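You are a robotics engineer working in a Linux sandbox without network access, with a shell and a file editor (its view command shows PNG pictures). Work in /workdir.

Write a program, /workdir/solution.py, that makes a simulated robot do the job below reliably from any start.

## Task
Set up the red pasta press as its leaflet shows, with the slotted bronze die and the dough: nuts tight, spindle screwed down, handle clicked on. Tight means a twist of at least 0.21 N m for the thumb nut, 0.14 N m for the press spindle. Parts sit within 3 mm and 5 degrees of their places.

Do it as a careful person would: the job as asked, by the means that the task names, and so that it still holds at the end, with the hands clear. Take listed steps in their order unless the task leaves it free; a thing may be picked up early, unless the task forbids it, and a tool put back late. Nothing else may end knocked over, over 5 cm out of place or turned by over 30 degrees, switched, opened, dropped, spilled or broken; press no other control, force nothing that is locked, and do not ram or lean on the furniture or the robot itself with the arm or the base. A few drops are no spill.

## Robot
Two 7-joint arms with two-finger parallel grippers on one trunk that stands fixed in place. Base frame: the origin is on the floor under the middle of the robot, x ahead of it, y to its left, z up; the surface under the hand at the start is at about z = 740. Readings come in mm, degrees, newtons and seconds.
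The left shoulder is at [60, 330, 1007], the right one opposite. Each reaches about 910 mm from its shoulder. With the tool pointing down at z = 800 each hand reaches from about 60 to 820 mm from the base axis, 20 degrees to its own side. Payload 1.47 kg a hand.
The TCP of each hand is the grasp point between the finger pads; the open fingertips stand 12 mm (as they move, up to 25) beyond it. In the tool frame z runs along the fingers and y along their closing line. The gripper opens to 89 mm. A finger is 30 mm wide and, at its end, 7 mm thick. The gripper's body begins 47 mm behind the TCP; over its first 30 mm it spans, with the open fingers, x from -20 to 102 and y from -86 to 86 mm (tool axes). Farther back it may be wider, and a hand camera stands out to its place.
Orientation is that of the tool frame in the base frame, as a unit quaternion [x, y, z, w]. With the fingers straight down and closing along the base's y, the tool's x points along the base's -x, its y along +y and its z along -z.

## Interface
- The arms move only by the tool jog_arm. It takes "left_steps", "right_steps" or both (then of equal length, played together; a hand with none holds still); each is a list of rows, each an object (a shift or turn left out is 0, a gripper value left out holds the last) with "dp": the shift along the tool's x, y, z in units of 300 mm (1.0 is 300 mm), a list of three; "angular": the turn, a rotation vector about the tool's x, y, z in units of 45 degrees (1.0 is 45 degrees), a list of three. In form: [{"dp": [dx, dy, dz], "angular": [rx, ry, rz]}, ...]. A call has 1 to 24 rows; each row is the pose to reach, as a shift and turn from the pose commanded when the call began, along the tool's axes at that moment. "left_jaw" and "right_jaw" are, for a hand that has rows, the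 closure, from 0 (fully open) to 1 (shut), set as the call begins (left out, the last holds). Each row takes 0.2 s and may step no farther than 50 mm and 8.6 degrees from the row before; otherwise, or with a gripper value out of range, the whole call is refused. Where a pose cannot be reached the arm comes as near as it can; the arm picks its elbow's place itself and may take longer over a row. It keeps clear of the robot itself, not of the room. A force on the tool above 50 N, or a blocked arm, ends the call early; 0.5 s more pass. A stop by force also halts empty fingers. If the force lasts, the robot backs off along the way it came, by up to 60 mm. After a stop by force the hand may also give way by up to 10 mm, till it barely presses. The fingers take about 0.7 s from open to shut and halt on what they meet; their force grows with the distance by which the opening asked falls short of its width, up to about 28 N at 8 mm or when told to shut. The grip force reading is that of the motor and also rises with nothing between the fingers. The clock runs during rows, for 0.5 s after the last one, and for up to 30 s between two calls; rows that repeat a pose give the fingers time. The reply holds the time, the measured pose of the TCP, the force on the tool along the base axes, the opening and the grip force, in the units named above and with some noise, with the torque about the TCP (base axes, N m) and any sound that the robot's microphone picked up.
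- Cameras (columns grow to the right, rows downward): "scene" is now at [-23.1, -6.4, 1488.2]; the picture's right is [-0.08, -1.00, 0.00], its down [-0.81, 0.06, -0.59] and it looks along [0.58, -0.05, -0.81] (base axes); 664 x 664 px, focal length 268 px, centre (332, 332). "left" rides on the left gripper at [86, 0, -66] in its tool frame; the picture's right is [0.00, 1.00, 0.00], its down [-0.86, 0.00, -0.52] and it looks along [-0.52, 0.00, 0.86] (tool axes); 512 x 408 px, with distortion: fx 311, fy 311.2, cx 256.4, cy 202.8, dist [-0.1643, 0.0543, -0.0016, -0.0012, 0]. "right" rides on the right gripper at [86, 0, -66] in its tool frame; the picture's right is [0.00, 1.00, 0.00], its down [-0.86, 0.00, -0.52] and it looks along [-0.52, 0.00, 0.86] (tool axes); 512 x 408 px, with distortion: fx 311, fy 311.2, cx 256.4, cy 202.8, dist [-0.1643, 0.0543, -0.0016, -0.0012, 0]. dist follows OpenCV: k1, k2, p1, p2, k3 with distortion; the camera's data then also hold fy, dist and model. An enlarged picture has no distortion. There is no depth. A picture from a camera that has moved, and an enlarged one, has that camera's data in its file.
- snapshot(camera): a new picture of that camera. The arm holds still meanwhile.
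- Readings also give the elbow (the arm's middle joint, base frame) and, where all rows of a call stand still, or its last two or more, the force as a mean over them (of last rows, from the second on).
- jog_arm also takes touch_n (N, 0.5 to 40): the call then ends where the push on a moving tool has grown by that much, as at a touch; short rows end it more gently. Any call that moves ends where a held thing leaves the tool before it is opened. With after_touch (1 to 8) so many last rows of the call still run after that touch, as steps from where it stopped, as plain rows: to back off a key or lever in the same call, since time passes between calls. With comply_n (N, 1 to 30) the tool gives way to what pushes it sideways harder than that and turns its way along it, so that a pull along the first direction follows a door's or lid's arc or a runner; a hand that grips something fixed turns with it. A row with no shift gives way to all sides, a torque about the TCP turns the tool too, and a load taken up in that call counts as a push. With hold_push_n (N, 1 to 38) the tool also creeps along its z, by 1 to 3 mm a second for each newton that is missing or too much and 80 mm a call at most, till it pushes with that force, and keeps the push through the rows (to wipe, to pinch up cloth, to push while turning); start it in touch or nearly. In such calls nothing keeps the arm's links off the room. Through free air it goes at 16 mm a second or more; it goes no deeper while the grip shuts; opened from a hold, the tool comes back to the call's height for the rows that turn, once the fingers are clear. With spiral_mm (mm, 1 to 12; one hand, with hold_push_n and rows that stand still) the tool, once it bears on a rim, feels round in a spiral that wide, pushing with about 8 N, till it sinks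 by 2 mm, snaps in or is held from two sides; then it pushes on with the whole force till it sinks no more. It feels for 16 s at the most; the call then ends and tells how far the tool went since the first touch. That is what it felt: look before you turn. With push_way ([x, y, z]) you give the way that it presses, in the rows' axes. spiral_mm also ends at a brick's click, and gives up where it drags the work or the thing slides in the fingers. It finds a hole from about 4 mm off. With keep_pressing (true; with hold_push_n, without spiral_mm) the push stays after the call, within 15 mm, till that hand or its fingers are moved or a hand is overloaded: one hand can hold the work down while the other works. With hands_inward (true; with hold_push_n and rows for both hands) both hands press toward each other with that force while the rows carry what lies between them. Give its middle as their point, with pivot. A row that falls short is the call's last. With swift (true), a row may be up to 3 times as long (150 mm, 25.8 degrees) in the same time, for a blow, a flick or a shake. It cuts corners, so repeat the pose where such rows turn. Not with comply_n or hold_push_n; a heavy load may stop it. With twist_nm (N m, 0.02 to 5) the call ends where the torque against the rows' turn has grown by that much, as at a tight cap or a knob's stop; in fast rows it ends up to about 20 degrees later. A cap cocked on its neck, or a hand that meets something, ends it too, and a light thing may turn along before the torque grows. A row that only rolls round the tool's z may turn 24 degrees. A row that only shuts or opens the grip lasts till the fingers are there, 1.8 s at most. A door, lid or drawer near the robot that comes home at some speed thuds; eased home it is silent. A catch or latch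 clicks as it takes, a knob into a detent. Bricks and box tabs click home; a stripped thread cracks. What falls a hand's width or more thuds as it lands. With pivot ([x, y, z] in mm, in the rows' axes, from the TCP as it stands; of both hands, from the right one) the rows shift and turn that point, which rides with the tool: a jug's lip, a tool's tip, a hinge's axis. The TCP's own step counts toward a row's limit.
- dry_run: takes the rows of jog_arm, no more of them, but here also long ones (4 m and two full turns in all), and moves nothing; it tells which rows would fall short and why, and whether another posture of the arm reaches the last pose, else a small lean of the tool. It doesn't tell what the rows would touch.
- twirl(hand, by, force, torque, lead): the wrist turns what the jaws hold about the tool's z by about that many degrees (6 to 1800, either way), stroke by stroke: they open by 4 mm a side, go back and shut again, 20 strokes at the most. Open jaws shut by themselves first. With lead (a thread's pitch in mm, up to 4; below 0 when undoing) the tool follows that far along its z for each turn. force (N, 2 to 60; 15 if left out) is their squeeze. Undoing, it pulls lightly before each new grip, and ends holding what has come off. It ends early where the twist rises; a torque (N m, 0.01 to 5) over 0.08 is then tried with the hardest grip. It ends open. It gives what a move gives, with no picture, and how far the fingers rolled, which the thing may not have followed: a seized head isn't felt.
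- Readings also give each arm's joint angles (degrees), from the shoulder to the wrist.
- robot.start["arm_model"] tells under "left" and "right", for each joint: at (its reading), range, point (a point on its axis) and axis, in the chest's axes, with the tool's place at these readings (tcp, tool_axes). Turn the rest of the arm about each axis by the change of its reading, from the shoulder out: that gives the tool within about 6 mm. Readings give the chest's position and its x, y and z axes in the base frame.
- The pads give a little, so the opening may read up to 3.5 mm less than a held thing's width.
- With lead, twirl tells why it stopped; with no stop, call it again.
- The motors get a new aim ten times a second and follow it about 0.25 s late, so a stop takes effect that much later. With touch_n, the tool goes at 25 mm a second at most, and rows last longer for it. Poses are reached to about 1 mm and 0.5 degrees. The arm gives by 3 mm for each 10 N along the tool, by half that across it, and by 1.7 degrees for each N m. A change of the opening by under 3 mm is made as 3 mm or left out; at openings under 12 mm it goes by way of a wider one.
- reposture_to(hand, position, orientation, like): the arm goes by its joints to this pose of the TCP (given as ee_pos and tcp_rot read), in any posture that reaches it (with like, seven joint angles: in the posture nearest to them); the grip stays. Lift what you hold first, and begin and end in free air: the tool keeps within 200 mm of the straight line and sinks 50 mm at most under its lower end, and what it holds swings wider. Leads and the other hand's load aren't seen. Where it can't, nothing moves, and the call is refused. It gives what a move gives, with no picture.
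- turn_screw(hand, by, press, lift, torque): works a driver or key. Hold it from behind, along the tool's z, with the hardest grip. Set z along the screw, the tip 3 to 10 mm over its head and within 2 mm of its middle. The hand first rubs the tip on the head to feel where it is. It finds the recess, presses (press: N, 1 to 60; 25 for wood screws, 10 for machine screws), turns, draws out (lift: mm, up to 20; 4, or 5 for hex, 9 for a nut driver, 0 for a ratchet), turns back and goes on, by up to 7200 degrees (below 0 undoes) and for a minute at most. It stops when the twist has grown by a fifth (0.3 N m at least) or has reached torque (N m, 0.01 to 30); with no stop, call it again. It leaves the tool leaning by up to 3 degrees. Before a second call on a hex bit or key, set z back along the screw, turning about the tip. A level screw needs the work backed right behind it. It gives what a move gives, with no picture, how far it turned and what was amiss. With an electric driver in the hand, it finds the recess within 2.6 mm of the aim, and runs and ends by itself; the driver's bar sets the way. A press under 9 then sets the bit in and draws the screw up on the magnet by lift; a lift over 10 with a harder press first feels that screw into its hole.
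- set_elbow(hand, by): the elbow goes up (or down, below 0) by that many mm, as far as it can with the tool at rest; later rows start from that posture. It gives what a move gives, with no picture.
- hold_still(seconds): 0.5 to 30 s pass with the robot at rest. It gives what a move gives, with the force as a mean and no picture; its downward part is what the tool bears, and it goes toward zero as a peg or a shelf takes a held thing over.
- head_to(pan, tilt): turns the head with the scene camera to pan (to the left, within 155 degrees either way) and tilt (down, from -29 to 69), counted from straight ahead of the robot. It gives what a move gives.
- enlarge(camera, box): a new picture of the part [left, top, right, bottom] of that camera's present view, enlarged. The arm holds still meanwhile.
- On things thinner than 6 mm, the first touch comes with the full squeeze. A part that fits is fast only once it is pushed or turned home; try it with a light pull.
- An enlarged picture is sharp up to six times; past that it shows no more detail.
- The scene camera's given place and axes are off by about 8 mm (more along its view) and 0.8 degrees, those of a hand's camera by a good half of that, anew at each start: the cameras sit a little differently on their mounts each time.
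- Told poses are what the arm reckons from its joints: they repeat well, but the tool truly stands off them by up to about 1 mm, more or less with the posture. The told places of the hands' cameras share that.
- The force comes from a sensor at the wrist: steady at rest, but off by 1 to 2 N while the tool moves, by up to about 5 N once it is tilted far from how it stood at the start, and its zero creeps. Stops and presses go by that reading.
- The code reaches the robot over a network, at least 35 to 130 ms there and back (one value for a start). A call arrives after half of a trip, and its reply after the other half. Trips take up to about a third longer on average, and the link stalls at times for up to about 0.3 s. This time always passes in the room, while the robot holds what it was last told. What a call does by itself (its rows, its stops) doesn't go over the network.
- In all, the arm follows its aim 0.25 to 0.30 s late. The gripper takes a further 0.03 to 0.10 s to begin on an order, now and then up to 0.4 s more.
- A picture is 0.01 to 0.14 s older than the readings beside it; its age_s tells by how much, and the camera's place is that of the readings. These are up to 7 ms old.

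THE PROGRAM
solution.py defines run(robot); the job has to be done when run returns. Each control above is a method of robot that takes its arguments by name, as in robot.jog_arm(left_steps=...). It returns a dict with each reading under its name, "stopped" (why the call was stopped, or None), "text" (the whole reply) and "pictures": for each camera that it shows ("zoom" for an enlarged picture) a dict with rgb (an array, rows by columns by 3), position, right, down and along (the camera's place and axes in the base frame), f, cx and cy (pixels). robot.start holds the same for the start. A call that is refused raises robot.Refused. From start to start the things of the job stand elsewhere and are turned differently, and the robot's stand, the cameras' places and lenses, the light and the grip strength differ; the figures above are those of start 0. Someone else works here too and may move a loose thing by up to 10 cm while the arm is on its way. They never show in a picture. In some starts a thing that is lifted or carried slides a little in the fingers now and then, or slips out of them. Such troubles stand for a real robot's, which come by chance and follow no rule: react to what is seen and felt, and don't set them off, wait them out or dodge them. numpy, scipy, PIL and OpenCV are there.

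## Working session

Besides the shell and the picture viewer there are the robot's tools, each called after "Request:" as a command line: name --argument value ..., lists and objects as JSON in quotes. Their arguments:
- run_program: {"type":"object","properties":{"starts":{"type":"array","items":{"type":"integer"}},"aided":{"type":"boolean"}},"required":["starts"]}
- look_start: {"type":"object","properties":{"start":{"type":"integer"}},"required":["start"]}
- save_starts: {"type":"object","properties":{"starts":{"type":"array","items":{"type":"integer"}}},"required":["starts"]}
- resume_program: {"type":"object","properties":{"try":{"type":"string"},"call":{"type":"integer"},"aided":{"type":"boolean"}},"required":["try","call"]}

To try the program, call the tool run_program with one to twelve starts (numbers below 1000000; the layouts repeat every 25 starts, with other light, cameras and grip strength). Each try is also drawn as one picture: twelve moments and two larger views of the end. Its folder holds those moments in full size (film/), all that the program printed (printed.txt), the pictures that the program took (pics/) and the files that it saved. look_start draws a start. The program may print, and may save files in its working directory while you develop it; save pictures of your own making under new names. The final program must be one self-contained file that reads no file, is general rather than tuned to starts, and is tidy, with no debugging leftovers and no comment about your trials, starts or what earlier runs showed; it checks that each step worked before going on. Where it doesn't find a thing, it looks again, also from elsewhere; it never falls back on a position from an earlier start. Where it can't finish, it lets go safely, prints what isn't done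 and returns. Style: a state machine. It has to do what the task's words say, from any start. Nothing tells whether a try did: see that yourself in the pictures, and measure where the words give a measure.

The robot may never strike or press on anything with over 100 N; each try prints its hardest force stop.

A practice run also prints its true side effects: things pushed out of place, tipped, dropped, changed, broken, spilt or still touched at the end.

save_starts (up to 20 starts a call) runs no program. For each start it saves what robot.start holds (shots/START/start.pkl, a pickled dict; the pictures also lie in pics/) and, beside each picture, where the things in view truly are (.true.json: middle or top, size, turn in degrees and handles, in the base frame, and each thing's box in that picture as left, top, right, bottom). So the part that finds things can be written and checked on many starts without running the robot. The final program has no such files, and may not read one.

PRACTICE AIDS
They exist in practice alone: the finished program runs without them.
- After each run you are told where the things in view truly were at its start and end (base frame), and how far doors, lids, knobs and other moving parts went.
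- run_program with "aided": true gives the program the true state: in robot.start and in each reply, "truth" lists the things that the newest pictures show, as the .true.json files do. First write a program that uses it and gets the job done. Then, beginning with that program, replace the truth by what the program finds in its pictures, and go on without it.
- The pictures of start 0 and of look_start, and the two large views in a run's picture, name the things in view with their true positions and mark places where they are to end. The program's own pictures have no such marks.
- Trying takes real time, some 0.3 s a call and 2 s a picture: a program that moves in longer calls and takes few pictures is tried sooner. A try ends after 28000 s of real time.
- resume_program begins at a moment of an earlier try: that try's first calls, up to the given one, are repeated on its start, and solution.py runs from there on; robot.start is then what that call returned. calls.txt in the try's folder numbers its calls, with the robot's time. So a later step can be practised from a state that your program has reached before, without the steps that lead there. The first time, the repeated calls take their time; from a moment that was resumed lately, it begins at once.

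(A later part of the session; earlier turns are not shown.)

```bash
cd /workdir/dev; cat src/60_job.py
```

```text
# ---------------------------------------------------------------- the job

# A part is centred on its guide, x aside. Heights of its foot over the table: where it meets
# the press (entry), below which it is safely in (inside), where the hand leaves it (set), and
# where it sits in the end (home). Lead and twist are those of its thread.
Step = collections.namedtuple('Step', 'name guide x entry inside set home spots lead twist', defaults=(0, 0))
NUT_SPOTS = [(raised(8), 28, (5.5, 3.5, 1.5, -0.5), 0)]
# The later grips of these three only serve to get the part out of a tight place or the right way up.
BRIDGE_SPOTS = (
    [(pose((x, 0, 7)), 28, (5, 3, 1, -1), (x / 22) ** 2) for x in (0, -20, 20, -40, 40, -58, 58)]
    + [(pose((x, 0, 7), (90, 0, 0)), 14, (-4,), 3 + abs(x) / 20) for x in (0, -30, 30)])
SPINDLE_SPOTS = (
    [(raised(57), 28, (10, 7, 5, 3), 0), (raised(28), 12, (5, 3), 3)]
    + [(pose((x, 0, z), (side, 0, 0)), width, depths, 3 + abs(x) / 8) for x in (0, -8, 8) for side in (90, -90)
       for z, width, depths in ((38, 76, (4, 1, -1.5)), (57, 14, (-7,)))]
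    + [(pose((0, 0, 57), (skew, 0, 0)), 32, (7, 3), 4 + abs(skew) / 10) for skew in (15, -15, 28, -28)])
HANDLE_SPOTS = (
    [(raised(12), 26, (8, 5, 2), 0)]
    + [(pose((x, 0, 20), (roll, 0, 0)), 18, (4, 2), 4) for x in (-32, 32) for roll in (0, 55, 68, 110, 135)])
STEPS = [
    Step('die', 'press', 0, 79, 76.5, 74, 74, [(raised(12), 50, (5, 3, 1), 0)]),
    Step('barrel', 'die', 0, 92, 85, 82, 82, [(raised(50), 49, (14, 6), 0)]),
    Step('dough', 'barrel', 0, 157, 147, 128, 92, [(raised(40), 39, (8, 4, 0), 0)]),
    Step('piston', 'barrel', 0, 157, 144, 142, 142, [(raised(22), 20, (4, 2, 0, -2), 0), (raised(5), 41, (3, 1), 3)]),
    Step('bridge', 'press', 0, 201, 178, 175, 175, BRIDGE_SPOTS),
    Step('first nut', 'press', POST, 201, 200, 197, 189, NUT_SPOTS, 1.25, 0.32),
    Step('second nut', 'press', -POST, 201, 200, 197, 189, NUT_SPOTS, 1.25, 0.32),
    Step('spindle', 'bridge', 0, 189, 189, 186, 170.5, SPINDLE_SPOTS, 4.0, 0.23),
    Step('handle', 'spindle', 0, 246, 241, 237, 235, HANDLE_SPOTS),
]
DOUGH_SQUEEZE = 33.5
# Camera places, yaws and leans of the left hand's survey; the right hand mirrors them.
SURVEY = [((400, 80, 1160), 10, 0), ((540, 30, 1160), 90, -10), ((450, 190, 1140), 170, -31),
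          ((690, 190, 1145), 170, -31), ((690, 10, 1145), 150, -31), ((500, 0, 1140), 170, -25),
          ((600, 300, 1130), 270, 0)]
# Where to aim next when a part lands on a rim: along and across the camera's line of sight.
AIMS = [(0, 0), (1.2, 0), (-1.2, 0), (0, 1.2), (0, -1.2), (2.4, 0), (-2.4, 0),
        (1.5, 1.5), (-1.5, -1.5), (1.5, -1.5), (-1.5, 1.5)]
AS_GRIPPED = (2, 1.5, 0, 0.3, 1, 0.3)
SLID = (2, 1.5, 2, 0.3, 3, 0.3)
SEEN = 0.08
MOST_TROUBLES, MOST_FETCHES = 8, 14


@functools.lru_cache(maxsize=None)
def grips_for(name):
    return grips(SHAPES[name], next(step.spots for step in STEPS if step.name == name))


class Job:
    """The state machine. Each state is a method that returns the next state."""

    def __init__(self, robot):
        self.faults = (Trouble, robot.Refused)
        self.arms = [Arm(robot, 'left'), Arm(robot, 'right')]
        self.table = Table()
        self.done, self.fastened = 0, False
        self.name, self.arm = STEPS[0].name, self.arms[0]
        self.grip = self.transfer = self.then = None
        self.troubles = self.fetches = self.surveys = 0

    def run(self):
        state = self.survey
        while state:
            log(max(a.reply['t'] for a in self.arms), state.__name__, self.name)  # dev
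            try:
                state = state()
            except self.faults as trouble:
                print(f'{self.name}: {trouble}')
                self.troubles += 1
                state = self.recover if self.troubles < MOST_TROUBLES else self.give_up

    @property
    def step(self):
        return STEPS[self.done]

    @property
    def shape(self):
        return SHAPES[self.name]

    @property
    def is_loose(self):
        """Whether the part still has to be screwed tight or clicked on."""
        return not self.fastened and (self.step.lead or self.shape is HANDLE)

    def choices(self, name):
        """The grips for a part. After repeated troubles, others than the plainest get their turn."""
        dice = np.random.default_rng(self.fetches)
        return [grip._replace(cost=grip.cost + 2 * max(0, self.troubles - 1) * dice.random())
                for grip in grips_for(name)]

    def goal(self, step, height, guide=None):
        """The pose of a part in the press, with its foot at this height."""
        things = self.table.things
        guide = things[step.guide] if guide is None else guide
        yaw = heading((guide if step.guide == 'press' else things['press'])[:, 0])
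        return pose((*guide[:2, 3], TABLE + height), (0, 0, yaw)) @ pose((step.x, 0, 0))

    def press_station(self):
        step = self.step
        return Station(self.table, step.name, self.shape.alike(self.goal(step, step.set)),
                       step.entry + 12 - step.set, turn=90 if step.lead else 0)

    def sits(self, part, highest):
        """Whether this pose of the present part is upright in its place, its foot no higher than that."""
        step = self.step
        offsets = [(inv(self.goal(step, 0)) @ T) for T in self.shape.alike(part)]
        offset = max(offsets, key=lambda T: T[0, 0])
        return (norm(moved(offset, self.shape.middle)[:2]) < 4
                and step.home - 2.5 < offset[2, 3] < highest + 2.5 and norm(swing(offset[:3, 2], UP)) < 5
                and (not self.shape.folds or abs(heading(offset[:, 0])) < 4))

    def held_pose(self):
        return self.arm.tcp @ inv(self.grip.tool)

    def travel(self, arm, goal, opening=None):
        """Takes a hand, with what it holds, to a goal clear of everything. The fingers open only there."""
        laden = self.grip is not None and arm is self.arm
        widen = opening is not None and opening > arm.width + 1
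        points = hand_points(round(arm.width if opening is None or widen else opening))
        if laden:
            points = np.vstack([points, moved(inv(self.grip.tool), self.shape.hull)])
        rows = plan_route(arm, arm.within_reach(goal), points, self.table.obstacles(*[self.name] * laden), laden)
        if laden: log('   carry', len(rows), max(T[2, 3] for T in rows) - goal[2, 3])  # dev
        arm.play(rows[1:], None if widen else opening)
        if widen:
            arm.set_jaws(opening)

    def park(self, arm):
        goal = tool_pose((380, 380 * arm.sign, 1130, 0, 0, 180))
        if gap(arm.tcp, goal)[0] > 20:
            self.travel(arm, goal)
        if arm.is_twisted():
            log('   untwist', arm.side, arm.joints)  # dev
            arm.untwist()

    def use(self, arm):
        """Makes this the working arm, with the other one out of the way."""
        self.park(self.arms[arm is self.arms[0]])
        self.arm = arm
        if arm.is_twisted():
            self.park(arm)

    def close_views(self, *things):
        """A wide and an enlarged view of these (shape, pose) pairs from where the hand is."""
        wide = self.arm.look()
        return [wide, self.arm.look_closer(wide, np.vstack([moved(T, shape.hull) for shape, T in things]))]

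    def grasp(self, hold, grip):
        """Comes down over the part from BACK above it and shuts the fingers. Gives the grip that it got."""
        arm, tool = self.arm, hold.part @ grip.tool
        arm.straight(arm.within_reach(tool @ raised(-BACK + 8)), 8.0)
        if arm.straight(tool, 4.0, touch_n=4):
            if gap(arm.tcp, tool)[0] > 3.5:
                self.let_go(hold.opening)
                raise Trouble('the fingers met something on the way in')
            arm.straight(raised(1.5) @ arm.tcp)
        grip = grip._replace(tool=inv(hold.part) @ arm.tcp)
        arm.set_jaws(DOUGH_SQUEEZE if self.shape is DOUGH else 0)
        log('   grasp', gap(arm.tcp, tool)[0], 'w', arm.width, arm.reply[arm.side + '_finger_force'], arm.force)  # dev
        if not self.holds(grip):
            self.let_go(hold.opening)
            raise Trouble('the fingers did not shut on it')
        return grip

    def holds(self, grip):
        return (self.arm.grips_something or self.shape is DOUGH) and -7 < self.arm.width - grip.width < 3

    def let_go(self, opening):
        """Opens the fingers and draws them back; the part stays where it is."""
        self.grip = None
        self.arm.set_jaws(opening)
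        self.arm.straight(self.arm.within_reach(self.arm.tcp @ raised(-BACK)), 8.0)

    def measure_grip(self, views):
        """Finds how the part sits in the fingers, where it may have slid. Tells whether it was made out."""
        shape, tool, others = self.shape, self.arm.tcp, self.table.solids(self.name)
        believed = self.held_pose()

        def tried(T, doubt, reach):
            T = fit(views, shape, T, doubt, others, tool, reach)
            return edge_score(views[1:], shape, T, others), T

        if not self.holds(self.grip) or shape is DOUGH and colour_score(views[1:], shape, believed) < 0.2:
            self.grip = None
            raise Trouble('it has slipped out of the fingers')
        if shape is DOUGH:  # Squeezed, it no longer has its shape.
            return True
        first, part = tried(believed, AS_GRIPPED, 2.5)
        score = first
        for tilt, slide in itertools.product((0, -10, 10, -22, 22), (0, 6, 12)):
            start = raised(-slide) @ about(moved(tool, (0, 0, 15)), tool[:3, 1] * tilt) @ believed
            other_score, other = tried(start, SLID, 4.0)
            if other_score > max(score, 1.25 * first) + abs(tilt) / 1000:
                score, part = other_score, other
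        log('   in hand', first, score, (moved(part, shape.middle) - moved(believed, shape.middle)) @ tool[:3, :3], turn_of(part @ inv(believed)) @ tool[:3, :3], 'w', self.arm.width, self.arm.force)  # dev
        if score > SEEN:
            self.grip = self.grip._replace(tool=inv(part) @ tool)
        return score > SEEN

    def lower(self, tool):
        """Lowers the part to this tool pose, against some friction once it has entered. Tells whether it is in."""
        step, arm = self.step, self.arm
        free, near = arm.force, raised(step.entry + 3 - step.set) @ tool
        beyond = 0 if self.shape in (DOUGH, PISTON) else 8 if step.lead else 3

        def foot():
            return self.held_pose()[2, 3] - TABLE

        def load():
            return (arm.force - free)[2]

        arm.settle_on(raised(9) @ near)
        if not arm.straight(near, 3.0, touch_n=3):
            arm.settle_on(near)
            arm.straight(raised(-beyond) @ tool, 2.0, touch_n=3)
        log('   touch', foot() - step.set, arm.force - free)  # dev
        for _ in range(0 if self.shape is DOUGH or foot() > step.entry - 1.2 else 16):
            if foot() < step.set + 0.8 or load() > (4 if step.lead else 14):
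                break
            arm.straight(raised(-min(foot() - step.set + 0.5, 2.5)) @ arm.aim)
            log('   press', foot() - step.set, arm.force - free)  # dev
        if not step.lead:
            return foot() < step.inside
        self.stroke(self.held_pose(), self.grip, 90)
        turned_in = foot()
        for _ in range(10):  # A thread that has caught resists a light pull.
            if load() < -7 or foot() > turned_in + 3:
                break
            arm.straight(raised(2.5) @ arm.aim)
            log('   pull', foot() - step.set, arm.force - free)  # dev
        return load() < -7

    def accept(self, part):
        """Takes the present step as done, with its part at this pose, and gives the next state."""
        self.table.things[self.step.name] = part
        self.done, self.fastened = self.done + 1, False
        self.troubles = self.fetches = 0
        return self.choose if self.done < len(STEPS) else self.finish

    def way_down(self):
        """The easiest way to lay the held part on the table, or None."""
        return cheapest(plan_transfer([self.arm], [self.grip], [stop])
                        for stop in stopovers(self.table, self.name, self.shape.rests + self.shape.teeters))

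    def start(self, name, transfer, then):
        """Sets out to carry a part."""
        self.name, self.transfer, self.then = name, transfer, then
        t = transfer  # dev
        log('   plan', name, t.arm.side, then.__name__, 'cost', float(t.grip.cost), t.pick.cost, t.place.cost, 'w', t.grip.width, t.pick.opening, t.place.opening, t.arm.coords(t.pick.part @ t.grip.tool).round(), t.arm.coords(t.place.part @ t.grip.tool).round())  # dev
        return self.fetch

    # The states.

    def survey(self):
        """Photographs the table from many sides and finds all that is loose on it."""
        table, step, views = self.table, self.step, []
        shift = 25 * np.array([np.sin(self.surveys * 2.4), np.sin(self.surveys * 1.3), self.done > 6])
        self.name, self.surveys = step.name, self.surveys + 1
        for arm in self.arms:
            self.use(arm)
            for place, yaw, pitch in SURVEY:
                T = spun(yaw * arm.sign) @ pose(turn=(0, -pitch, 0)) @ DOWN
                self.travel(arm, pose(np.multiply(place, (1, arm.sign, 1)) + shift - moved(T, CAMERA)) @ T, OPEN)
                views.append(arm.look())
        cameras, keep = [arm.camera for arm in self.arms], ['press'] + [step.name for step in STEPS[:self.done]]
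        if 'press' not in table.things:
            table.learn(cameras, views)
            table.take_stock(views, keep)
            table.refine(cameras, views)
            log('  cameras', *[np.r_[c.shift, c.turn] for c in cameras], self.table.things['press'][:3, 3], heading(self.table.things['press'][:, 0]))  # dev
            return self.make_room
        others = [s for name in keep for s in SHAPES[name].at(table.things[name])]
        tries = [fit(views, self.shape, self.goal(step, height), LEANING, others)
                 for height in np.arange(step.home, step.entry + 4, 4)]
        score, part = max(((match(views, self.shape, T, others), T) for T in tries), key=lambda hit: hit[0])
        log('  in press', score, part[:3, 3] - self.goal(step, step.home)[:3, 3], part[:3, 2])  # dev
        if score > LIKELY:
            table.things[step.name] = part
            keep.append(step.name)
        table.take_stock(views, keep)
        if score <= LIKELY or not self.sits(part, step.set):
            return self.make_room
        self.fastened = self.fastened and self.sits(part, step.home)
        return self.fasten if self.is_loose else self.accept(part)

    def make_room(self):
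        """Lays a part aside early if it will be hard to get at in its turn, or else what hems it in."""
        table = future = self.table
        loose = [step for step in STEPS[self.done:] if step.name in table.things]
        names = [step.name for step in loose]
        for step in loose:
            later = plan_transfer(self.arms, grips_for(step.name), [source(future, step.name)])
            if not later or later.cost > 8:
                near = {name: gap(table.things[name], table.things[step.name])[0] for name in names}
                for name in [step.name] if later else sorted((n for n in names if near[n] < 130), key=near.get):
                    here, limit = source(table, name), later.cost - 3 if later else 60.0
                    aside = cheapest(plan_transfer(self.arms, self.choices(name), [here, stop], limit)
                                     for stop in stopovers(table, name, SHAPES[name].rests))
                    if aside:
                        return self.start(name, aside, self.put_down)
            future = future.with_things(**{step.name: self.goal(step, step.home, table.things['press'])})
        return self.choose

    def choose(self):
        """Plans how to bring the next part to the press, by way of a free spot if that is easier.

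        A part that has fallen over may first have to be turned up in stages.
        """
        name, table = self.step.name, self.table
        self.name = name
        if name not in table.things:
            raise Trouble('it is not to be seen')
        choices, here, press = self.choices(name), source(table, name), self.press_station()
        best, then = plan_transfer(self.arms, choices, [here, press]), self.seat
        limit = best.cost - 3 if best else 60.0
        for stop in stopovers(table, name, self.shape.rests) if limit > 2 else ():
            onward = plan_transfer(self.arms, choices, [stop, press], limit)
            first = onward and plan_transfer(self.arms, choices, [here, stop], limit - onward.cost)
            if first:
                best, then, limit = first, self.put_down, first.cost + onward.cost
        for tilt in sorted(self.shape.rests + self.shape.teeters):
            if not best and tilt < tilt_of(table.things[name]) - 30:
                best, then = cheapest(plan_transfer(self.arms, choices, [here, stop])
                                      for stop in stopovers(table, name, [tilt])), self.put_down
        if not best:
            raise Trouble('no hand can get at it')
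        return self.start(name, best, then)

    def fetch(self):
        """Goes over the part, makes sure that it is still there, grips and lifts it."""
        name, shape, (_, arm, grip, pick, _) = self.name, self.shape, self.transfer
        self.fetches, self.fastened = self.fetches + 1, False
        if self.fetches > MOST_FETCHES:
            return self.give_up
        self.use(arm)
        self.travel(arm, pick.part @ grip.tool @ raised(-BACK), pick.opening)
        views, others = self.close_views((shape, pick.part)), self.table.solids(name)
        part = fit(views, shape, pick.part, RESTING, others, reach=6.0)
        score = edge_score(views[1:], shape, part, others)
        log('   look', score, part[:3, 3] - pick.part[:3, 3], turn_of(part @ inv(pick.part)))  # dev
        if score < SEEN:
            raise Trouble('it is not where it was')
        self.table.things[name] = part
        self.grip = self.grasp(pick._replace(part=part), grip)
        arm.straight(raised(20) @ arm.tcp, 6.0)
        return self.then

    def put_down(self):
        """Lays the part on the free spot, to take it again later, with another grip or hand."""
        arm, place = self.arm, self.transfer.place
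        self.travel(arm, raised(25) @ place.part @ self.grip.tool)
        self.measure_grip(self.close_views((self.shape, self.held_pose())))
        tool = place.part @ self.grip.tool
        room = arm.clearance(tool, hand_points(round(place.opening)), self.table.obstacles(self.name))
        if room < 0 or not arm.reaches(tool):
            tool = raised(-25) @ arm.tcp
        arm.settle_on(raised(20) @ tool)
        arm.straight(raised(-6) @ tool, 2.0, touch_n=3)
        self.table.things[self.name] = place.part
        self.let_go(place.opening)
        rests = np.isclose(tilt_of(place.part), self.shape.rests, atol=1).any()
        return self.make_room if rests else self.survey

    def seat(self):
        """Lines the part up over its place and lowers it until it is in."""
        step, arm, place = self.step, self.arm, self.transfer.place
        above = raised(step.entry + 12 - step.set)
        self.travel(arm, above @ place.part @ self.grip.tool)
        for aim in AIMS:
            believed = self.held_pose()
            views = self.close_views((self.shape, believed), (self.shape, place.part))
            if not self.measure_grip(views):
                raise Trouble('it is not in the fingers as it should be')
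            if np.any(np.array(gap(believed, self.held_pose())) > (4, 5)):
                return self.rethink
            others = self.table.solids(step.name, step.guide) + self.shape.at(self.held_pose())
            guide = fit(views, SHAPES[step.guide], self.table.things[step.guide], (1, 1, 0, 0, 0, 0), others)
            across = arm.tcp[:3, 1]
            shift = (self.goal(step, step.set, guide) - place.part)[:3, 3]
            shift += aim[0] * np.cross(across, UP) + aim[1] * across
            tool = pose(shift) @ place.part @ self.grip.tool
            log('   seat', aim, guide[:2, 3] - self.table.things[step.guide][:2, 3])  # dev
            if self.lower(tool):
                self.table.things[step.name] = pose(shift) @ place.part
                self.let_go(place.opening)
                return self.fasten
            arm.straight(raised(8) @ arm.aim, 4.0)
            arm.straight(above @ tool)
        raise Trouble('it does not go in')

    def rethink(self):
        """The part has shifted in the fingers: plans how to seat it as it is held now."""
        place = self.press_station().best(self.arm, self.grip)
        self.fetches += 1
        if place.part is None or self.fetches > MOST_FETCHES:
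            raise Trouble('it has shifted in the fingers')
        self.transfer = self.transfer._replace(place=place)
        return self.seat

    def fasten(self):
        if self.is_loose:
            return self.screw if self.step.lead else self.click
        return self.check

    def screw(self):
        """Turns the part down its thread, stroke by stroke, until a new stroke meets the full twist at once."""
        step, table = self.step, self.table
        first, turned = table.things[step.name][:3, 3], 0.0

        def part_pose():
            return pose((*first[:2], max(TABLE + step.home, first[2] - step.lead * turned / 360)))

        station = Station(table, step.name, self.shape.alike(pose((*first[:2], TABLE + step.home))),
                          step.set - step.home, turn=300)
        way = plan_transfer(self.arms, [grip for grip in self.choices(step.name) if grip.width == 28], [station])
        if not way:
            raise Trouble('no hand can turn it')
        _, arm, grip, hold, _ = way
        start, angle = spun(heading(hold.part[:, 0])), stroke_room(arm, hold.part, grip)
        log('   screw', arm.side, hold.cost, float(grip.cost), angle, arm.coords(hold.part @ grip.tool).round())  # dev
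        self.use(arm)
        self.travel(arm, part_pose() @ start @ grip.tool @ raised(-BACK), hold.opening)
        self.grasp(hold._replace(part=part_pose() @ start), grip)
        while turned < 360 * ((step.set - step.home) / step.lead + 3):
            by, stopped = self.stroke(part_pose() @ start, grip, angle)
            turned += by
            table.things[step.name], self.fastened = part_pose(), stopped and by < 20
            if self.fastened:
                self.let_go(hold.opening)
                return self.check
            arm.set_jaws(hold.opening)
            arm.play([part_pose() @ start @ spun(-a) @ grip.tool for a in np.linspace(by, 0, int(by / 7) + 2)])
            arm.settle_on(part_pose() @ start @ grip.tool)
            arm.set_jaws(0)
            if not self.holds(grip):
                raise Trouble('it is gone from its thread')
        raise Trouble('it does not get tight')

    def stroke(self, part, grip, most):
        """One clockwise stroke that begins slowly. Gives the angle turned, and whether the twist ended it."""
        arm, step, before = self.arm, self.step, self.arm.coords(self.arm.tcp)[5]
        angles = np.r_[2, 4, 6, 8, 11, 15, np.arange(20, min(most, stroke_room(arm, part, grip)) + 1, 7)]
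        sink = np.minimum(step.lead * angles / 360, part[2, 3] - TABLE - step.home)
        f0, t0 = arm.force, arm.torque  # dev
        tight = arm.play([raised(-s) @ part @ spun(-a) @ grip.tool for a, s in zip(angles, sink)], twist_nm=step.twist)
        log('   stroke', before - arm.coords(arm.tcp)[5], tight, part[2, 3] - TABLE, f0, t0, '->', arm.force, arm.torque, arm.heard)  # dev
        return before - arm.coords(arm.tcp)[5], tight

    def click(self):
        """Presses the handle down with the shut fingers until it snaps on."""
        top = self.table.things['handle']
        station = Station(self.table, 'handle', [top @ spun(yaw) for yaw in range(0, 360, 15)], rise=12.0)
        way = plan_transfer(self.arms, pushes(30), [station])
        if not way:
            raise Trouble('no hand can press on it')
        arm, tool = way.arm, way.pick.part @ way.grip.tool
        self.use(arm)
        self.travel(arm, raised(25) @ tool)
        arm.set_jaws(0)
        arm.settle_on(raised(10) @ tool)
        free, arm.heard = arm.force, ''
        arm.straight(raised(-8) @ tool, 1.5, touch_n=3)
        touch, pushed = arm.tcp, 0.0
        while 'snap' not in arm.heard and (arm.force - free)[2] < 44 and gap(arm.tcp, touch)[0] < 7 and pushed < 70:
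            arm.straight(raised(-2) @ arm.aim)
            pushed += 2
            log('   push', arm.tcp[2, 3] - tool[2, 3], arm.force - free, arm.heard)  # dev
        arm.straight(raised(pushed + 10) @ arm.aim, 5.0)
        if 'snap' not in arm.heard:
            raise Trouble('it does not click on')
        self.fastened = True
        return self.check

    def check(self):
        """Looks whether the part sits where it belongs."""
        step, arm, shape = self.step, self.arm, self.shape
        home, others = self.goal(step, step.home), self.table.solids(step.name)
        views = self.close_views((shape, home))
        part = home if shape is DOUGH else fit(views, shape, home, (2, 2, 0, 0, 0, 2), others)
        score = (colour_score if shape is DOUGH else edge_score)(views[1:], shape, part, others)
        log('   check', score, part[:3, 3] - home[:3, 3], turn_of(part @ inv(home))[2])  # dev
        if score < SEEN or not self.sits(part, step.home):
            raise Trouble('it does not seem to sit right')
        return self.accept(part)

    def recover(self):
        """Lays down what is still in the hand, then starts from a new look at the table."""
        arm = self.arm
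        arm.play([arm.tcp])
        if self.grip and self.holds(self.grip):
            self.transfer = self.way_down()
            if self.transfer:
                return self.put_down
            arm.straight(raised(TABLE - arm.tcp[2, 3]) @ arm.tcp, 5.0, touch_n=3)
        if arm.grips_something or self.shape is DOUGH and arm.width < DOUGH_SQUEEZE + 3:
            arm.set_jaws(min(arm.width + 12, OPEN))
        self.grip = None
        return self.survey

    def give_up(self):
        """Lays down what is in the hand, takes the hands away and tells what is left to do."""
        try:
            if self.recover() == self.put_down:
                self.put_down()
            for arm in self.arms:
                self.park(arm)
        except self.faults as trouble:
            print(f'The hands stay where they are: {trouble}')
        print('Not done:', ', '.join(step.name for step in STEPS[self.done:]))

    def finish(self):
        for arm in self.arms:
            self.park(arm)
        print('The press is set up.')


def run(robot):
    Job(robot).run()
```

```bash
cd /workdir/dev; cat src/20_vision.py src/30_search.py; cat build.py hooks.py rec.py lg.sh ed.py dv.py
```

```text
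# ---------------------------------------------------------------- pictures

def sample(image, uv):
    """The image's values at these pixels."""
    flat = uv.reshape(len(uv), -1, 2).astype(np.float32)
    values = cv2.remap(image, flat, None, cv2.INTER_LINEAR, borderMode=cv2.BORDER_REPLICATE)
    return values.reshape(*uv.shape[:-1], -1)


class Camera:
    """What is learned about a hand camera: its colour cast, and the errors of its mount in the tool frame."""

    def __init__(self):
        self.shift, self.turn = np.zeros(3), np.zeros(3)
        self.cast = np.zeros(3, np.float32)


class View:
    """A picture of a hand camera, with the tool's pose and the fingers that stand in front of it."""

    def __init__(self, picture, camera, tool, width):
        self.rgb, self.camera, self.tool = picture['rgb'], camera, tool
        self.fingers = [s.at(tool) for s in finger_solids(width)]
        self.width = width  # dev
        axes = np.array([picture['right'], picture['down'], picture['along']]).T
        self.mount = pose(CAMERA, Rotation.from_matrix(tool[:3, :3].T @ axes).as_rotvec(degrees=True))
        self.focal = np.array([picture['f'], picture.get('fy', picture['f'])])
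        self.centre = np.array([picture['cx'], picture['cy']]) - 0.5
        self.lens = np.array(picture.get('dist', np.zeros(5)), float)
        self.size = np.array(self.rgb.shape[1::-1])
        self.blurred = {}

    @property
    def place(self):
        return self.tool @ pose(self.camera.shift, self.camera.turn) @ self.mount

    @property
    def eye(self):
        return self.place[:3, 3]

    def tones(self, blur=0.7):
        """The logarithm of the colours, so that steps don't depend on the light."""
        blur = round(blur * 2 + 0.01) / 2
        if blur not in self.blurred:
            self.blurred[blur] = np.log(cv2.GaussianBlur(self.rgb.astype(np.float32), (0, 0), blur) + 10)
        return self.blurred[blur]

    def project(self, points):
        local = moved(inv(self.place), points)
        x, y = np.moveaxis(np.clip(local[..., :2] / np.maximum(local[..., 2:], 1), -3, 3), -1, 0)
        k1, k2, p1, p2, k3 = self.lens
        r = x * x + y * y
        gain = 1 + r * (k1 + r * (k2 + r * k3))
        bent = np.stack([x * gain + 2 * p1 * x * y + p2 * (r + 2 * x * x),
                         y * gain + 2 * p2 * x * y + p1 * (r + 2 * y * y)], -1)
        return bent * self.focal + self.centre

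    def rays(self, uv):
        """The directions of these pixels in the camera's frame."""
        matrix = np.vstack([np.c_[np.diag(self.focal), self.centre], UP])
        flat = cv2.undistortPointsIter(np.reshape(uv, (-1, 1, 2)), matrix, self.lens, None, None, (3, 20, 1e-8))
        return np.c_[flat[:, 0], np.ones(len(flat))]

    def shows(self, points, solids=()):
        """Which points lie in the picture, hidden neither by the fingers nor by these solids."""
        uv = self.project(points)
        seen = np.all((uv > 3) & (uv < self.size - 4), axis=1)
        if seen.any() and self.fingers:
            seen[seen] = ~Solids(self.fingers + list(solids)).hide(points[seen], self.eye)
        return seen


class Trace:
    """The edges of a shape that one view shows, and the steps of colour across each of them."""

    def __init__(self, view, shape, T, reach, others):
        eye = view.eye
        points, tangents = shape.lines(T, eye)
        seen = view.shows(points, shape.at(T) + others)
        seen &= norm(np.cross(tangents, unit(points - eye))) > 0.25
        self.view, self.points = view, points[seen]
        if len(self.points) < 5:
            self.points = self.points[:0]
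            return
        self.uv = view.project(self.points)
        motion = np.stack([view.project(self.points + axis * 0.1) - self.uv for axis in np.eye(3)], -1) * 10
        along = unit(np.einsum('nij,nj->ni', motion, tangents[seen]))
        across = along[:, ::-1] * (-1, 1)
        self.scale = view.focal[0] / norm(self.points.mean(0) - eye)
        self.slope = np.einsum('ni,nij->nj', across, motion)
        blur = np.clip(reach * self.scale / 10, 0.7, 2.5)
        self.pitch = blur * 0.7
        half = int(max(reach * self.scale, 2.0) / self.pitch) + 2
        self.offsets = np.arange(-half, half + 1) * self.pitch
        line = self.uv[:, None] + self.offsets[:, None] * across[:, None]
        side = along[:, None] * max(1.0, 0.4 * shape.step * self.scale)
        tones = sum(sample(view.tones(blur), line + k * side) for k in (-1, 0, 1)) / 3
        step = norm(np.gradient(tones, axis=1)) / 0.7
        self.steps = step / (step + 0.08)

    def nearest_edges(self):
        """For each point, the offset in pixels of the likeliest edge and a weight for it."""
        s = self.steps
        peaks = (s[:, 1:-1] >= s[:, :-2]) & (s[:, 1:-1] > s[:, 2:])
        merit = peaks * s[:, 1:-1] * np.exp(-(self.offsets[1:-1] / self.offsets[-1]) ** 2)
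        rows, k = np.arange(len(s)), merit.argmax(1) + 1
        before, peak, after = s[rows, k - 1], s[rows, k], s[rows, k + 1]
        fraction = 0.5 * (before - after) / np.minimum(before - 2 * peak + after, -1e-6)
        found = peaks[rows, k - 1]
        return found * (self.offsets[k] + fraction * self.pitch), found * peak ** 2

    def support(self, shifts):
        """The summed edge strength, above the usual, that each shift of the shape would meet."""
        k = np.rint(shifts @ self.slope.T / self.pitch).astype(int) + len(self.offsets) // 2
        contrast = self.steps - self.steps.mean(1, keepdims=True)
        return contrast[np.arange(len(contrast)), np.clip(k, 0, len(self.offsets) - 1)].sum(-1)


def traces(views, shape, T, reach, others):
    every = (Trace(view, shape, T, reach, others) for view in views)
    return [trace for trace in every if len(trace.points)]


def levers(trace, frame):
    """How the trace's edges move for a shift and a turn along the axes of frame."""
    axes, arms = frame[:3, :3], trace.points - frame[:3, 3]
    return np.c_[trace.slope @ axes, np.cross(arms, trace.slope) @ axes * np.pi / 180]


def robust_step(slopes, offsets, weights, widths, doubt, so_far):
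    """The change of the unknowns that best explains the offsets, within their doubt."""
    doubt = np.maximum(doubt, 1e-4)
    step = np.zeros(len(doubt))
    for _ in range(4):
        w = weights / (1 + ((offsets - slopes @ step) / widths) ** 2) / widths ** 2 * 0.3
        step = np.linalg.solve(slopes.T @ (slopes * w[:, None]) + np.diag(doubt ** -2.0),
                               slopes.T @ (w * offsets) - so_far / doubt ** 2)
    return step


def fit(views, shape, T, doubt, others=(), axes=np.eye(4), reach=4.0):
    """Moves a shape onto its edges in the views. doubt: three shifts and three turns, along axes."""
    others, doubt = list(others), np.array(doubt, float)
    frame = axes.copy()
    found = traces(views, shape, T, reach, others)
    grid = [np.linspace(-reach, reach, 21) if d >= 1.5 else [0.0] for d in doubt[:3]]
    shifts = np.array(list(itertools.product(*grid))) @ frame[:3, :3].T
    if found:
        T = pose(shifts[np.argmax(sum(trace.support(shifts) for trace in found))]) @ T
    total = np.zeros(6)
    for reach in (min(reach, 3.0), 2.0, 1.2, 1.0):
        found = traces(views, shape, T, reach, others)
        if not found:
            break
        frame[:3, 3] = moved(T, shape.middle)
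        offsets, weights = np.hstack([trace.nearest_edges() for trace in found])
        widths = np.concatenate([np.full(len(t.points), t.offsets[-1] / 4) for t in found])
        step = robust_step(np.vstack([levers(t, frame) for t in found]), offsets, weights, widths, doubt, total)
        total += step
        T = frame @ pose(step[:3], step[3:]) @ inv(frame) @ T
    return T


def edge_score(views, shape, T, others=()):
    """How much stronger the edges are on the shape's outlines than beside them."""
    found = traces(views, shape, T, 6.0, list(others))
    count = sum(len(trace.points) for trace in found)
    return sum(trace.support(np.zeros(3)) for trace in found) / (count + 20)


def matched_rays(views):
    """For pairs of views, the rays to the features that both show."""
    sift = cv2.SIFT_create(contrastThreshold=0.015, enable_precise_upscale=True)
    features = []
    for view in views:
        keys, marks = sift.detectAndCompute(cv2.cvtColor(view.rgb, cv2.COLOR_RGB2GRAY), None)
        rays = view.rays(np.array([key.pt for key in keys]))
        free = view.shows(moved(view.place, 300 * rays))
        features.append((view, rays[free], marks[free]))
    pairs = []
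    for (one, rays_a, marks_a), (two, rays_b, marks_b) in itertools.combinations(features, 2):
        hits = [(best.queryIdx, best.trainIdx) for best, second in cv2.BFMatcher().knnMatch(marks_a, marks_b, k=2)
                if best.distance < 0.75 * second.distance]
        if len(hits) >= 5:
            a, b = np.transpose(hits)
            pairs.append((one, two, rays_a[a], rays_b[b]))
    return pairs


def crossings(pairs):
    """By how many pixels the matched rays miss each other, and where they come nearest."""
    misses, points = [], []
    for one, two, a, b in pairs:
        a, b, base = a @ one.place[:3, :3].T, b @ two.place[:3, :3].T, two.eye - one.eye
        normal = np.cross(a, b)
        misses.append(one.focal[0] * (normal @ base) / np.hypot(norm(np.cross(base, a)), norm(np.cross(base, b))))
        depth = np.sum(np.cross(base, b) * normal, 1) / (norm(normal) ** 2 + 1e-9)
        points.append(one.eye + a * depth[:, None])
    return np.concatenate(misses), np.vstack(points)


MOUNT_DOUBT = 0.5


def calibrate_by_fingers(camera, views):
    """Finds the shift of a camera's mount. In the mean of its views only its own fingers stay sharp."""
    view = copy.copy(views[0])
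    view.rgb, view.fingers, view.blurred = np.mean([v.rgb for v in views], axis=0), [], {}
    outline, doubt = FingerOutline(), (9, 9, 9, 0.5, 0.5, 0.5)
    fits = [fit([view], outline, view.tool @ pose(start), doubt, axes=view.tool, reach=6.0)
            for start in [(0, 0, 0), *itertools.product((-6, 6), repeat=3)]]
    best = max(fits, key=lambda T: edge_score([view], outline, T))
    log('  fingers', edge_score([view], outline, best))  # dev
    camera.shift = camera.shift + (inv(best) @ view.tool)[:3, 3]


def calibrate_by_features(cameras, views):
    """Finds the turns of the cameras' mounts from the features in the views, and gives their places."""
    pairs = matched_rays(views)

    def misses(turns):
        for camera, turn in zip(cameras, turns.reshape(-1, 3)):
            camera.turn = turn
        return np.r_[crossings(pairs)[0], 0.3 * turns / MOUNT_DOUBT]

    turns = np.zeros(3 * len(cameras))
    for width in (4.0, 1.0, 0.5):
        turns = least_squares(misses, turns, loss='cauchy', f_scale=width).x
    misses(turns)
    gaps, points = crossings(pairs)
    return points[np.abs(gaps) < 0.5]


def calibrate_by_shapes(cameras, views, things):
    """Refines the turns of the mounts together with the poses of things, a list of [shape, pose]."""
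    first = 3 * len(cameras)
    doubt = np.r_[np.full(first, MOUNT_DOUBT), np.tile((5, 5, 0, 0, 0, 3), len(things))]
    for reach in (3.0, 2.0, 2.0):
        rows, edges = [], []
        for k, (shape, T) in enumerate(things):
            others = [s for j, (other, place) in enumerate(things) if j != k for s in other.at(place)]
            for trace in traces(views, shape, T, reach, others):
                row = np.zeros((len(trace.points), len(doubt)))
                row[:, 3 * cameras.index(trace.view.camera):][:, :3] = -levers(trace, trace.view.tool)[:, 3:]
                row[:, first + 6 * k:][:, :6] = levers(trace, pose(T[:3, 3]))
                rows.append(row)
                edges.append((*trace.nearest_edges(), np.full(len(row), trace.offsets[-1] / 4)))
        so_far = np.r_[np.concatenate([camera.turn for camera in cameras]), np.zeros(6 * len(things))]
        step = robust_step(np.vstack(rows), *np.hstack(edges), doubt, so_far)
        for camera, change in zip(cameras, step[:first].reshape(-1, 3)):
            camera.turn = camera.turn + change
        for thing, change in zip(things, step[first:].reshape(-1, 6)):
            thing[1] = pose(change[:3]) @ about(thing[1][:3, 3], change[3:]) @ thing[1]


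# ---------------------------------------------------------------- finding things

# Mean and spread of log red/green, log blue/green and log red, relative to the wooden top.
COLOURS = {
    'red': ((0.95, 0.27, -0.2), (0.35, 0.25, 0.7)),
    'bronze': ((0.12, -0.75, 0.15), (0.2, 0.28, 0.5)),
    'yellow': ((-0.2, -0.18, 0.42), (0.11, 0.19, 0.45)),
    'pine': ((-0.07, -0.14, 0.3), (0.09, 0.14, 0.35)),
    'steel': ((-0.32, 0.4, 0.2), (0.14, 0.15, 0.7)),
    'white': ((-0.3, 0.35, 0.55), (0.12, 0.15, 0.35)),
    'black': ((-0.2, 0.33, -1.3), (0.17, 0.2, 0.55)),
    'brown': ((0.08, 0.15, -0.8), (0.2, 0.2, 0.45)),
}


def likeness(tones, colour):
    """How well these tones fit a colour, from 0 to 1."""
    mean, doubt = np.float32(COLOURS[colour])
    features = tones @ np.float32([[1, 0, 1], [-1, -1, 0], [0, 1, 0]])
    return np.exp(-0.5 * np.sum(((features - mean) / doubt) ** 2, -1))


def colour_score(views, shape, T, others=()):
    """How well the colours inside the shape's outline fit it, from 0 to 1."""
    known = np.isin(shape.colours, list(COLOURS))
    points, colours = moved(T, shape.skin[known]), shape.colours[known]
    total, count = 0.0, 5
    for view in views:
        seen = view.shows(points, shape.at(T) + list(others))
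        for colour in set(colours[seen]):
            uv = view.project(points[seen & (colours == colour)])
            total += likeness(sample(view.tones(), uv) - view.camera.cast, colour).sum()
            count += len(uv)
    return total / count


def match(views, shape, T, others=()):
    """How well the views agree with the shape at this pose."""
    return edge_score(views, shape, T, others) * min(1.0, colour_score(views, shape, T, others) / 0.15)


class Atlas:
    """The views laid over each other on level planes. What is at a plane's height comes out sharp."""

    CELL, LEVEL, COARSE = 2.0, 3.0, 5

    def __init__(self, views, solids=(), low=(280, -440), high=(860, 440)):
        self.views, self.solids, self.low = views, list(solids), np.array(low, float)
        self.knots = np.int32(np.subtract(high, low) / self.CELL / self.COARSE)
        self.size = self.knots * self.COARSE
        self.levels = {}

    def places(self):
        return self.low + self.CELL * np.moveaxis(np.indices(self.size), 0, -1)

    def level(self, z):
        """Maps of the edges' directions, of their strength and of each colour, at height z."""
        z = TABLE + self.LEVEL * round((z - TABLE) / self.LEVEL)
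        if z not in self.levels:
            cells = (np.indices(self.knots).reshape(2, -1).T + 0.5) * self.COARSE - 0.5
            knots = np.c_[self.low + self.CELL * cells, np.full(len(cells), z)]
            total, count = 0.0, 0.5
            for view in self.views:
                coarse = np.c_[view.project(knots), view.shows(knots, self.solids)].reshape(*self.knots, 3)
                fine = cv2.resize(coarse.astype(np.float32), self.size[::-1].tolist())
                tones = sample(view.tones(1.0), fine[..., :2]) - view.camera.cast
                dx, dy = (cv2.Sobel(tones, -1, *order, scale=1 / 8) for order in ((0, 1), (1, 0)))
                xx, yy, xy = (cv2.transform(a * b, np.ones((1, 3))) for a, b in ((dx, dx), (dy, dy), (dx, dy)))
                edges = np.dstack([xx - yy, 2 * xy, xx + yy]) / (xx + yy + 0.01)[..., None]
                weight = fine[..., 2:] ** 2
                total, count = total + weight * np.dstack([edges, tones]), count + weight
            mean = total / count
            maps = {colour: likeness(total[..., 3:] / (count - 0.499), colour) for colour in COLOURS}
            self.levels[z] = {'cos': mean[..., 0].copy(), 'sin': mean[..., 1].copy(), 'busy': mean[..., 2], **maps}
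        return self.levels[z]

    def scores(self, shape, T):
        """For each cell, how well the shape fits if T is shifted there."""
        eye = T[:3, 3] + 1000 * UP
        points, tangents = shape.lines(T, eye)
        body = Solids(shape.at(T))
        level = np.flatnonzero(~body.hide(points, eye) & (np.abs(tangents[:, 2]) < 0.5))
        level = level[::1 + len(level) // 80]
        angles = 2 * np.arctan2(tangents[level, 1], tangents[level, 0])
        terms = [(p, name, -w / len(level)) for name, weights in (('cos', np.cos(angles)), ('sin', np.sin(angles)))
                 for p, w in zip(points[level], weights) if abs(w) > 0.2]
        skin = moved(T, shape.skin)
        top = np.flatnonzero(~body.hide(skin, eye) & np.isin(shape.colours, list(COLOURS)))
        top = top[::1 + len(top) // 25]
        terms += [(skin[k], shape.colours[k], 0.5 / len(top)) for k in top]
        pad = 60
        total = np.zeros(self.size + 2 * pad, np.float32)
        for point, name, weight in terms:
            i, j = pad - np.rint(point[:2] / self.CELL).astype(int)
            total[i:i + self.size[0], j:j + self.size[1]] += np.float32(weight) * self.level(point[2])[name]
        return total[pad:-pad, pad:-pad]

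    def candidates(self, shape, tilt, floor, allowed, count):
        """The likeliest poses of the shape, resting at this tilt on a floor, in the allowed cells."""
        rest = shape.resting(tilt)
        span = 360 if tilt % 180 else 360 / shape.folds if shape.folds else 1
        step = np.degrees(4.0 / norm(moved(rest, shape.points)[:, :2]).max())
        poses = [raised(floor) @ spun(yaw) @ rest for yaw in spread(0, span, step)]
        best, which = np.full(self.size, -1.0), np.zeros(self.size, int)
        for k, T in enumerate(poses):
            score = self.scores(shape, T)
            which[score > best] = k
            best = np.maximum(best, score)
        best[~allowed] = -1
        peaks = np.argwhere((best == maximum_filter(best, 9)) & allowed)
        peaks = sorted(peaks, key=lambda cell: -best[tuple(cell)])[:count]
        return [pose((*(self.low + self.CELL * cell), 0)) @ poses[which[tuple(cell)]] for cell in peaks]


import glob,sys
s=''.join(open(f).read() for f in sorted(glob.glob('/workdir/dev/src/*.py')))
if 'final' in sys.argv: s=''.join(l for l in s.splitlines(True) if not l.rstrip().endswith('# dev'))
for a in sys.argv[1:]:
    if a.endswith('.py'): s+='\n\n'+open(a).read()
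open('/workdir/solution.py','w').write(s); print(len(s.splitlines()),'lines')
import pickle, zlib, traceback
MOST_TROUBLES = 4
REC, _fit = [], fit
def _sol(ss): return [(s.place, s.half, s.colour, s.is_round, s.bore) for s in ss]
def fit(views, shape, T, doubt, others=(), axes=np.eye(4), reach=4.0):
    out = _fit(views, shape, T, doubt, others, axes, reach)
    if len(views) <= 3 and shape in SHAPES.values():
        REC.append(dict(state=traceback.extract_stack()[-2].name.replace('tried', 'measure_grip'), name=[k for k, v in SHAPES.items() if v is shape][0], T=T, out=out,
            doubt=doubt, others=_sol(others), axes=axes, reach=reach, t=ROBOT.t,
            views=[(zlib.crc32(np.ascontiguousarray(v.rgb).tobytes()), np.r_[v.camera.shift, v.camera.turn], v.camera.cast, v.tool, v.width) for v in views]))
    return out
class Spy:
    def __init__(self, robot): self.robot, self.start, self.Refused, self.n, self.t = robot, robot.start, robot.Refused, 0, 0
    def __getattr__(self, name):
        def call(**k):
            self.n += 1; r = getattr(self.robot, name)(**k); self.t = r.get('t', self.t); return r
        return call
_out = open('log.txt', 'w')
def log(*a):
    _out.write(' '.join(str(np.round(np.asarray(x, float), 2).tolist() if isinstance(x, (np.ndarray, float, np.floating)) else x) for x in a) + ('' if str(a[0]).startswith(' ') else f'  [call {ROBOT.n}]') + '\n'); _out.flush()
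_print = print
def print(*a): log('  !!', *a); _print('%.0f' % ROBOT.t, *a)
def run(robot):
    global ROBOT
    ROBOT = Spy(robot)
    try: Job(ROBOT).run()
    except Exception: log('  !! CRASH', traceback.format_exc()); _print('CRASH (see log.txt)')
    finally: pickle.dump(REC, open('rec.pkl', 'wb'))
from dv import *
import zlib,functools
def solids(l): return [Solid(*x) for x in l]
@functools.lru_cache(None)
def pics(run):
    out={}
    for f in sorted(glob.glob(f'/workdir/runs/{run}/pics/*.png')):
        out[zlib.crc32(np.array(Image.open(f).convert('RGB')).tobytes())]=f
    return out
def records(run,state=None,name=None,first=True):
    R=pickle.load(open(f'/workdir/runs/{run}/rec.pkl','rb')); out=[]; seen=set()
    for r in R:
        if (state and r['state'] not in state.split(',')) or (name and r['name'] not in name.split(',')): continue
        k=(r['views'][0][0],r['state'],r['name'])
        if first and k in seen: continue
        seen.add(k); r['run']=run; out.append(r)
    return out
def views(r):
    vs=[]
    for h,e,c,f,*w in r['views']:
        C=cam(e); C.cast=c; p=data.load(pics(r['run'])[h])
        if w: v=View(p,C,f,w[0])
        else: v=mk(p,C,base=vs[0] if vs else None); v.fingers=solids(f)
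        v.file=pics(r['run'])[h]; vs.append(v)
    return vs
def draw(r,T=None,k=-1,S=1,gain=1.0,label=''):
    v=views(r)[k]; im=np.ascontiguousarray(overlay(v,[(SHAPES[r['name']],r['out'] if T is None else T)],S,gain,solids(r['others'])))
    cv2.putText(im,f"{r['run'][4:]} {r['state'][:7]} {r['t']:.0f} {label}",(4,16),0,.55,(0,255,255),1,cv2.LINE_AA); return im
#!/bin/bash
f=$(find /workdir/runs/$1 -name log.txt | head -1); grep -v '^  found' $f | sed 's/\.0\([], ]\)/\1/g; s/, /,/g' | cut -c1-${2:-190}
def sub(f,a,b,n=1):
    f=f if '/' in f or f.endswith('.py') else [x for x in __import__('glob').glob('/workdir/dev/src/*.py') if f in x.split('/')[-1]][0]
    s=open(f).read(); assert s.count(a)>=1,(f,a); open(f,'w').write(s.replace(a,b) if n==0 else s.replace(a,b,n))
def between(f,a,b,new):
    f=[x for x in __import__('glob').glob('/workdir/dev/src/*.py') if f in x.split('/')[-1]][0]
    s=open(f).read(); i=s.index(a); j=s.index(b,i) if b else len(s); open(f,'w').write(s[:i]+new+s[j:])
import glob,sys,time,pickle
sys.path.insert(0,'/workdir/dev')
for f in sorted(glob.glob('/workdir/dev/src/*.py')): exec(compile(open(f).read(),f,'exec'))
import data
from PIL import Image
np.set_printoptions(precision=2, suppress=True, linewidth=200)
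MOUNT=np.eye(4); MOUNT[:3,:3]=np.array([[0,1,0],[-.8561,0,-.5168],[-.5168,0,.8561]]).T; MOUNT[:3,3]=(86,0,-66)
def mk(pic,cam,w=88.9,base=None):
    if base is not None: return View(pic,cam,base.tool,w)
    ax=np.array([pic['right'],pic['down'],pic['along']]).T
    return View(pic,cam,pose(pic['position'],Rotation.from_matrix(ax).as_rotvec(degrees=True))@inv(MOUNT),w)
def cam(e):
    c=Camera(); c.shift,c.turn=np.array(e[:3],float),np.array(e[3:],float); return c
def oldcam(e):
    E=MOUNT@pose(e[:3],e[3:])@inv(MOUNT); return cam(np.r_[E[:3,3],turn_of(E)])
def overlay(v,items,S=2,gain=1.3,others=(),crop=None,rot=False):
    im=cv2.resize(np.clip(255*(v.rgb/255.*gain)**.7,0,255).astype(np.uint8),None,fx=S,fy=S,interpolation=cv2.INTER_CUBIC)
    for sh,T in items:
        t=Trace(v,sh,T,2,list(others))
        if len(t.points):
            for u in (t.uv+.5)*S-.5: cv2.circle(im,(int(round(u[0]*8)),int(round(u[1]*8))),7,(0,255,0),-1,cv2.LINE_AA,3)
    if crop is not None:
        u=(v.project(crop[0])*S).astype(int); h=crop[1]; im=np.pad(im,((h,h),(h,h),(0,0))); u=np.clip(u,0,np.array(im.shape[1::-1])-2*h); im=im[u[1]:u[1]+2*h,u[0]:u[0]+2*h]
    return im[::-1,::-1] if rot else im
def sheet(ims,cols,out='/tmp/m.png'):
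    h=max(i.shape[0] for i in ims); w=max(i.shape[1] for i in ims)
    W=np.zeros((h*((len(ims)+cols-1)//cols),w*cols,3),np.uint8)
    for k,i in enumerate(ims): W[(k//cols)*h:(k//cols)*h+i.shape[0],(k%cols)*w:(k%cols)*w+i.shape[1]]=i
    Image.fromarray(W).save(out)
def P(run,n): return data.load(glob.glob(f'/workdir/runs/{run}/pics/{n:03d}_*.png')[0])
def scene(s):
    e,th,pts=pickle.load(open('/workdir/dev/cal.pkl','rb'))[s]; S=data.survey(s); C={k:oldcam(e[k]) for k in S}
    vs=[mk(p,C[k]) for k in S for p in S[k]]; G=np.mgrid[330:760:15,-150:250:15].reshape(2,-1).T; G=np.c_[G,np.full(len(G),740.)]
    for c in C.values(): c.cast=np.median(np.vstack([sample(v.tones(),v.project(G[v.shows(G)])) for v in vs if v.camera is c]),0)
    return C,vs,[[globals()[n],T] for n,T in th],pts
```

```bash
cd /workdir/dev; ./lg.sh 028_start36 220 | tail -50; ls /workdir/runs | tail -20; df -h /workdir | tail -1
```

```text
147 choose die  [call 59]
   plan barrel right seat cost 0 0.04 0.06 w 49 65 65 [558,130,799,0,-0,211] [640,41,881,-0,0,230]
147 fetch barrel  [call 59]
   look 0.22 [0.06,0.48,0] [0,-0,-0]
   grasp 0.71 w 48.5 28.1 [-0.5,-0.2,0.1]
167.8 seat barrel  [call 69]
   carry 23 10.0
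   in hand 0.16 0.25 [0.04,-0.02,3.47] [-0.11,0.59,0] w 47.9 [0,0,-2.6]
   seat (0,0) [-0.22,0.56]
   touch 1.34 [0.2,-0.4,0.6]
   press 1.24 [-0.4,-0.1,4.2]
   press 1.24 [-2.3,-1.5,7.8]
   press 1.24 [-2.2,-1.1,8.7]
   press 1.14 [0.3,0,9.7]
   press 1.14 [0,0.1,10.5]
   press 1.04 [-1.4,-0.9,13.8]
   press 1.04 [-2.8,-2,15.7]
201.9 fasten barrel  [call 90]
201.9 check barrel  [call 90]
   check 0.25 [-0.11,0.53,0] -0.0
201.9 choose barrel  [call 92]
   plan dough left seat cost 0 0 0.01 w 39 55 55 [506,-176,796,-0,-0,130] [640,41,924,0,0,150]
201.9 fetch dough  [call 92]
   look 0.37 [-1.1,-0.21,0] [-0,0,-0]
   grasp 0.54 w 34.3 3.1 [0.5,0,0.9]
224.2 seat dough  [call 102]
   carry 24 50.0
  !! dough: it has slipped out of the fingers
230.6 recover dough  [call 106]
233.8 survey dough  [call 108]
  in press 0.11 [0.98,0.51,0.48] [-0.06,-0.07,1]
298.1 make_room dough  [call 141]
298.1 choose dough  [call 141]
  !! dough: no hand can get at it
298.1 recover dough  [call 141]
329.5 survey dough  [call 142]
  in press 0.13 [0.58,1.36,0.35] [-0.05,-0.09,0.99]
393.9 make_room dough  [call 174]
393.9 choose dough  [call 174]
  !! dough: no hand can get at it
393.9 recover dough  [call 174]
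425.3 survey dough  [call 175]
   untwist right [61.9,-46,-40.8,114.2,-28.9,102.3,24.4]
   untwist left [49.4,-39.4,-36.4,114.9,-22.2,98,16.8]
  in press 0.13 [-1.05,1.84,0.03] [0,-0.12,0.99]
493.5 make_room dough  [call 209]
493.5 choose dough  [call 209]
  !! dough: no hand can get at it
493.5 give_up dough  [call 209]
  !! Not done: dough,piston,bridge,first nut,second nut,spindle,handle
025_start3
025_start5
025_start8
026_start8
027_start0
027_start1
027_start10
027_start11
027_start12
027_start3
027_start4
027_start6
027_start7
027_start9
028_start28
028_start29
028_start32
028_start34
028_start36
028_start37
/dev/vda        252G  2.7G   79G   4% /
```

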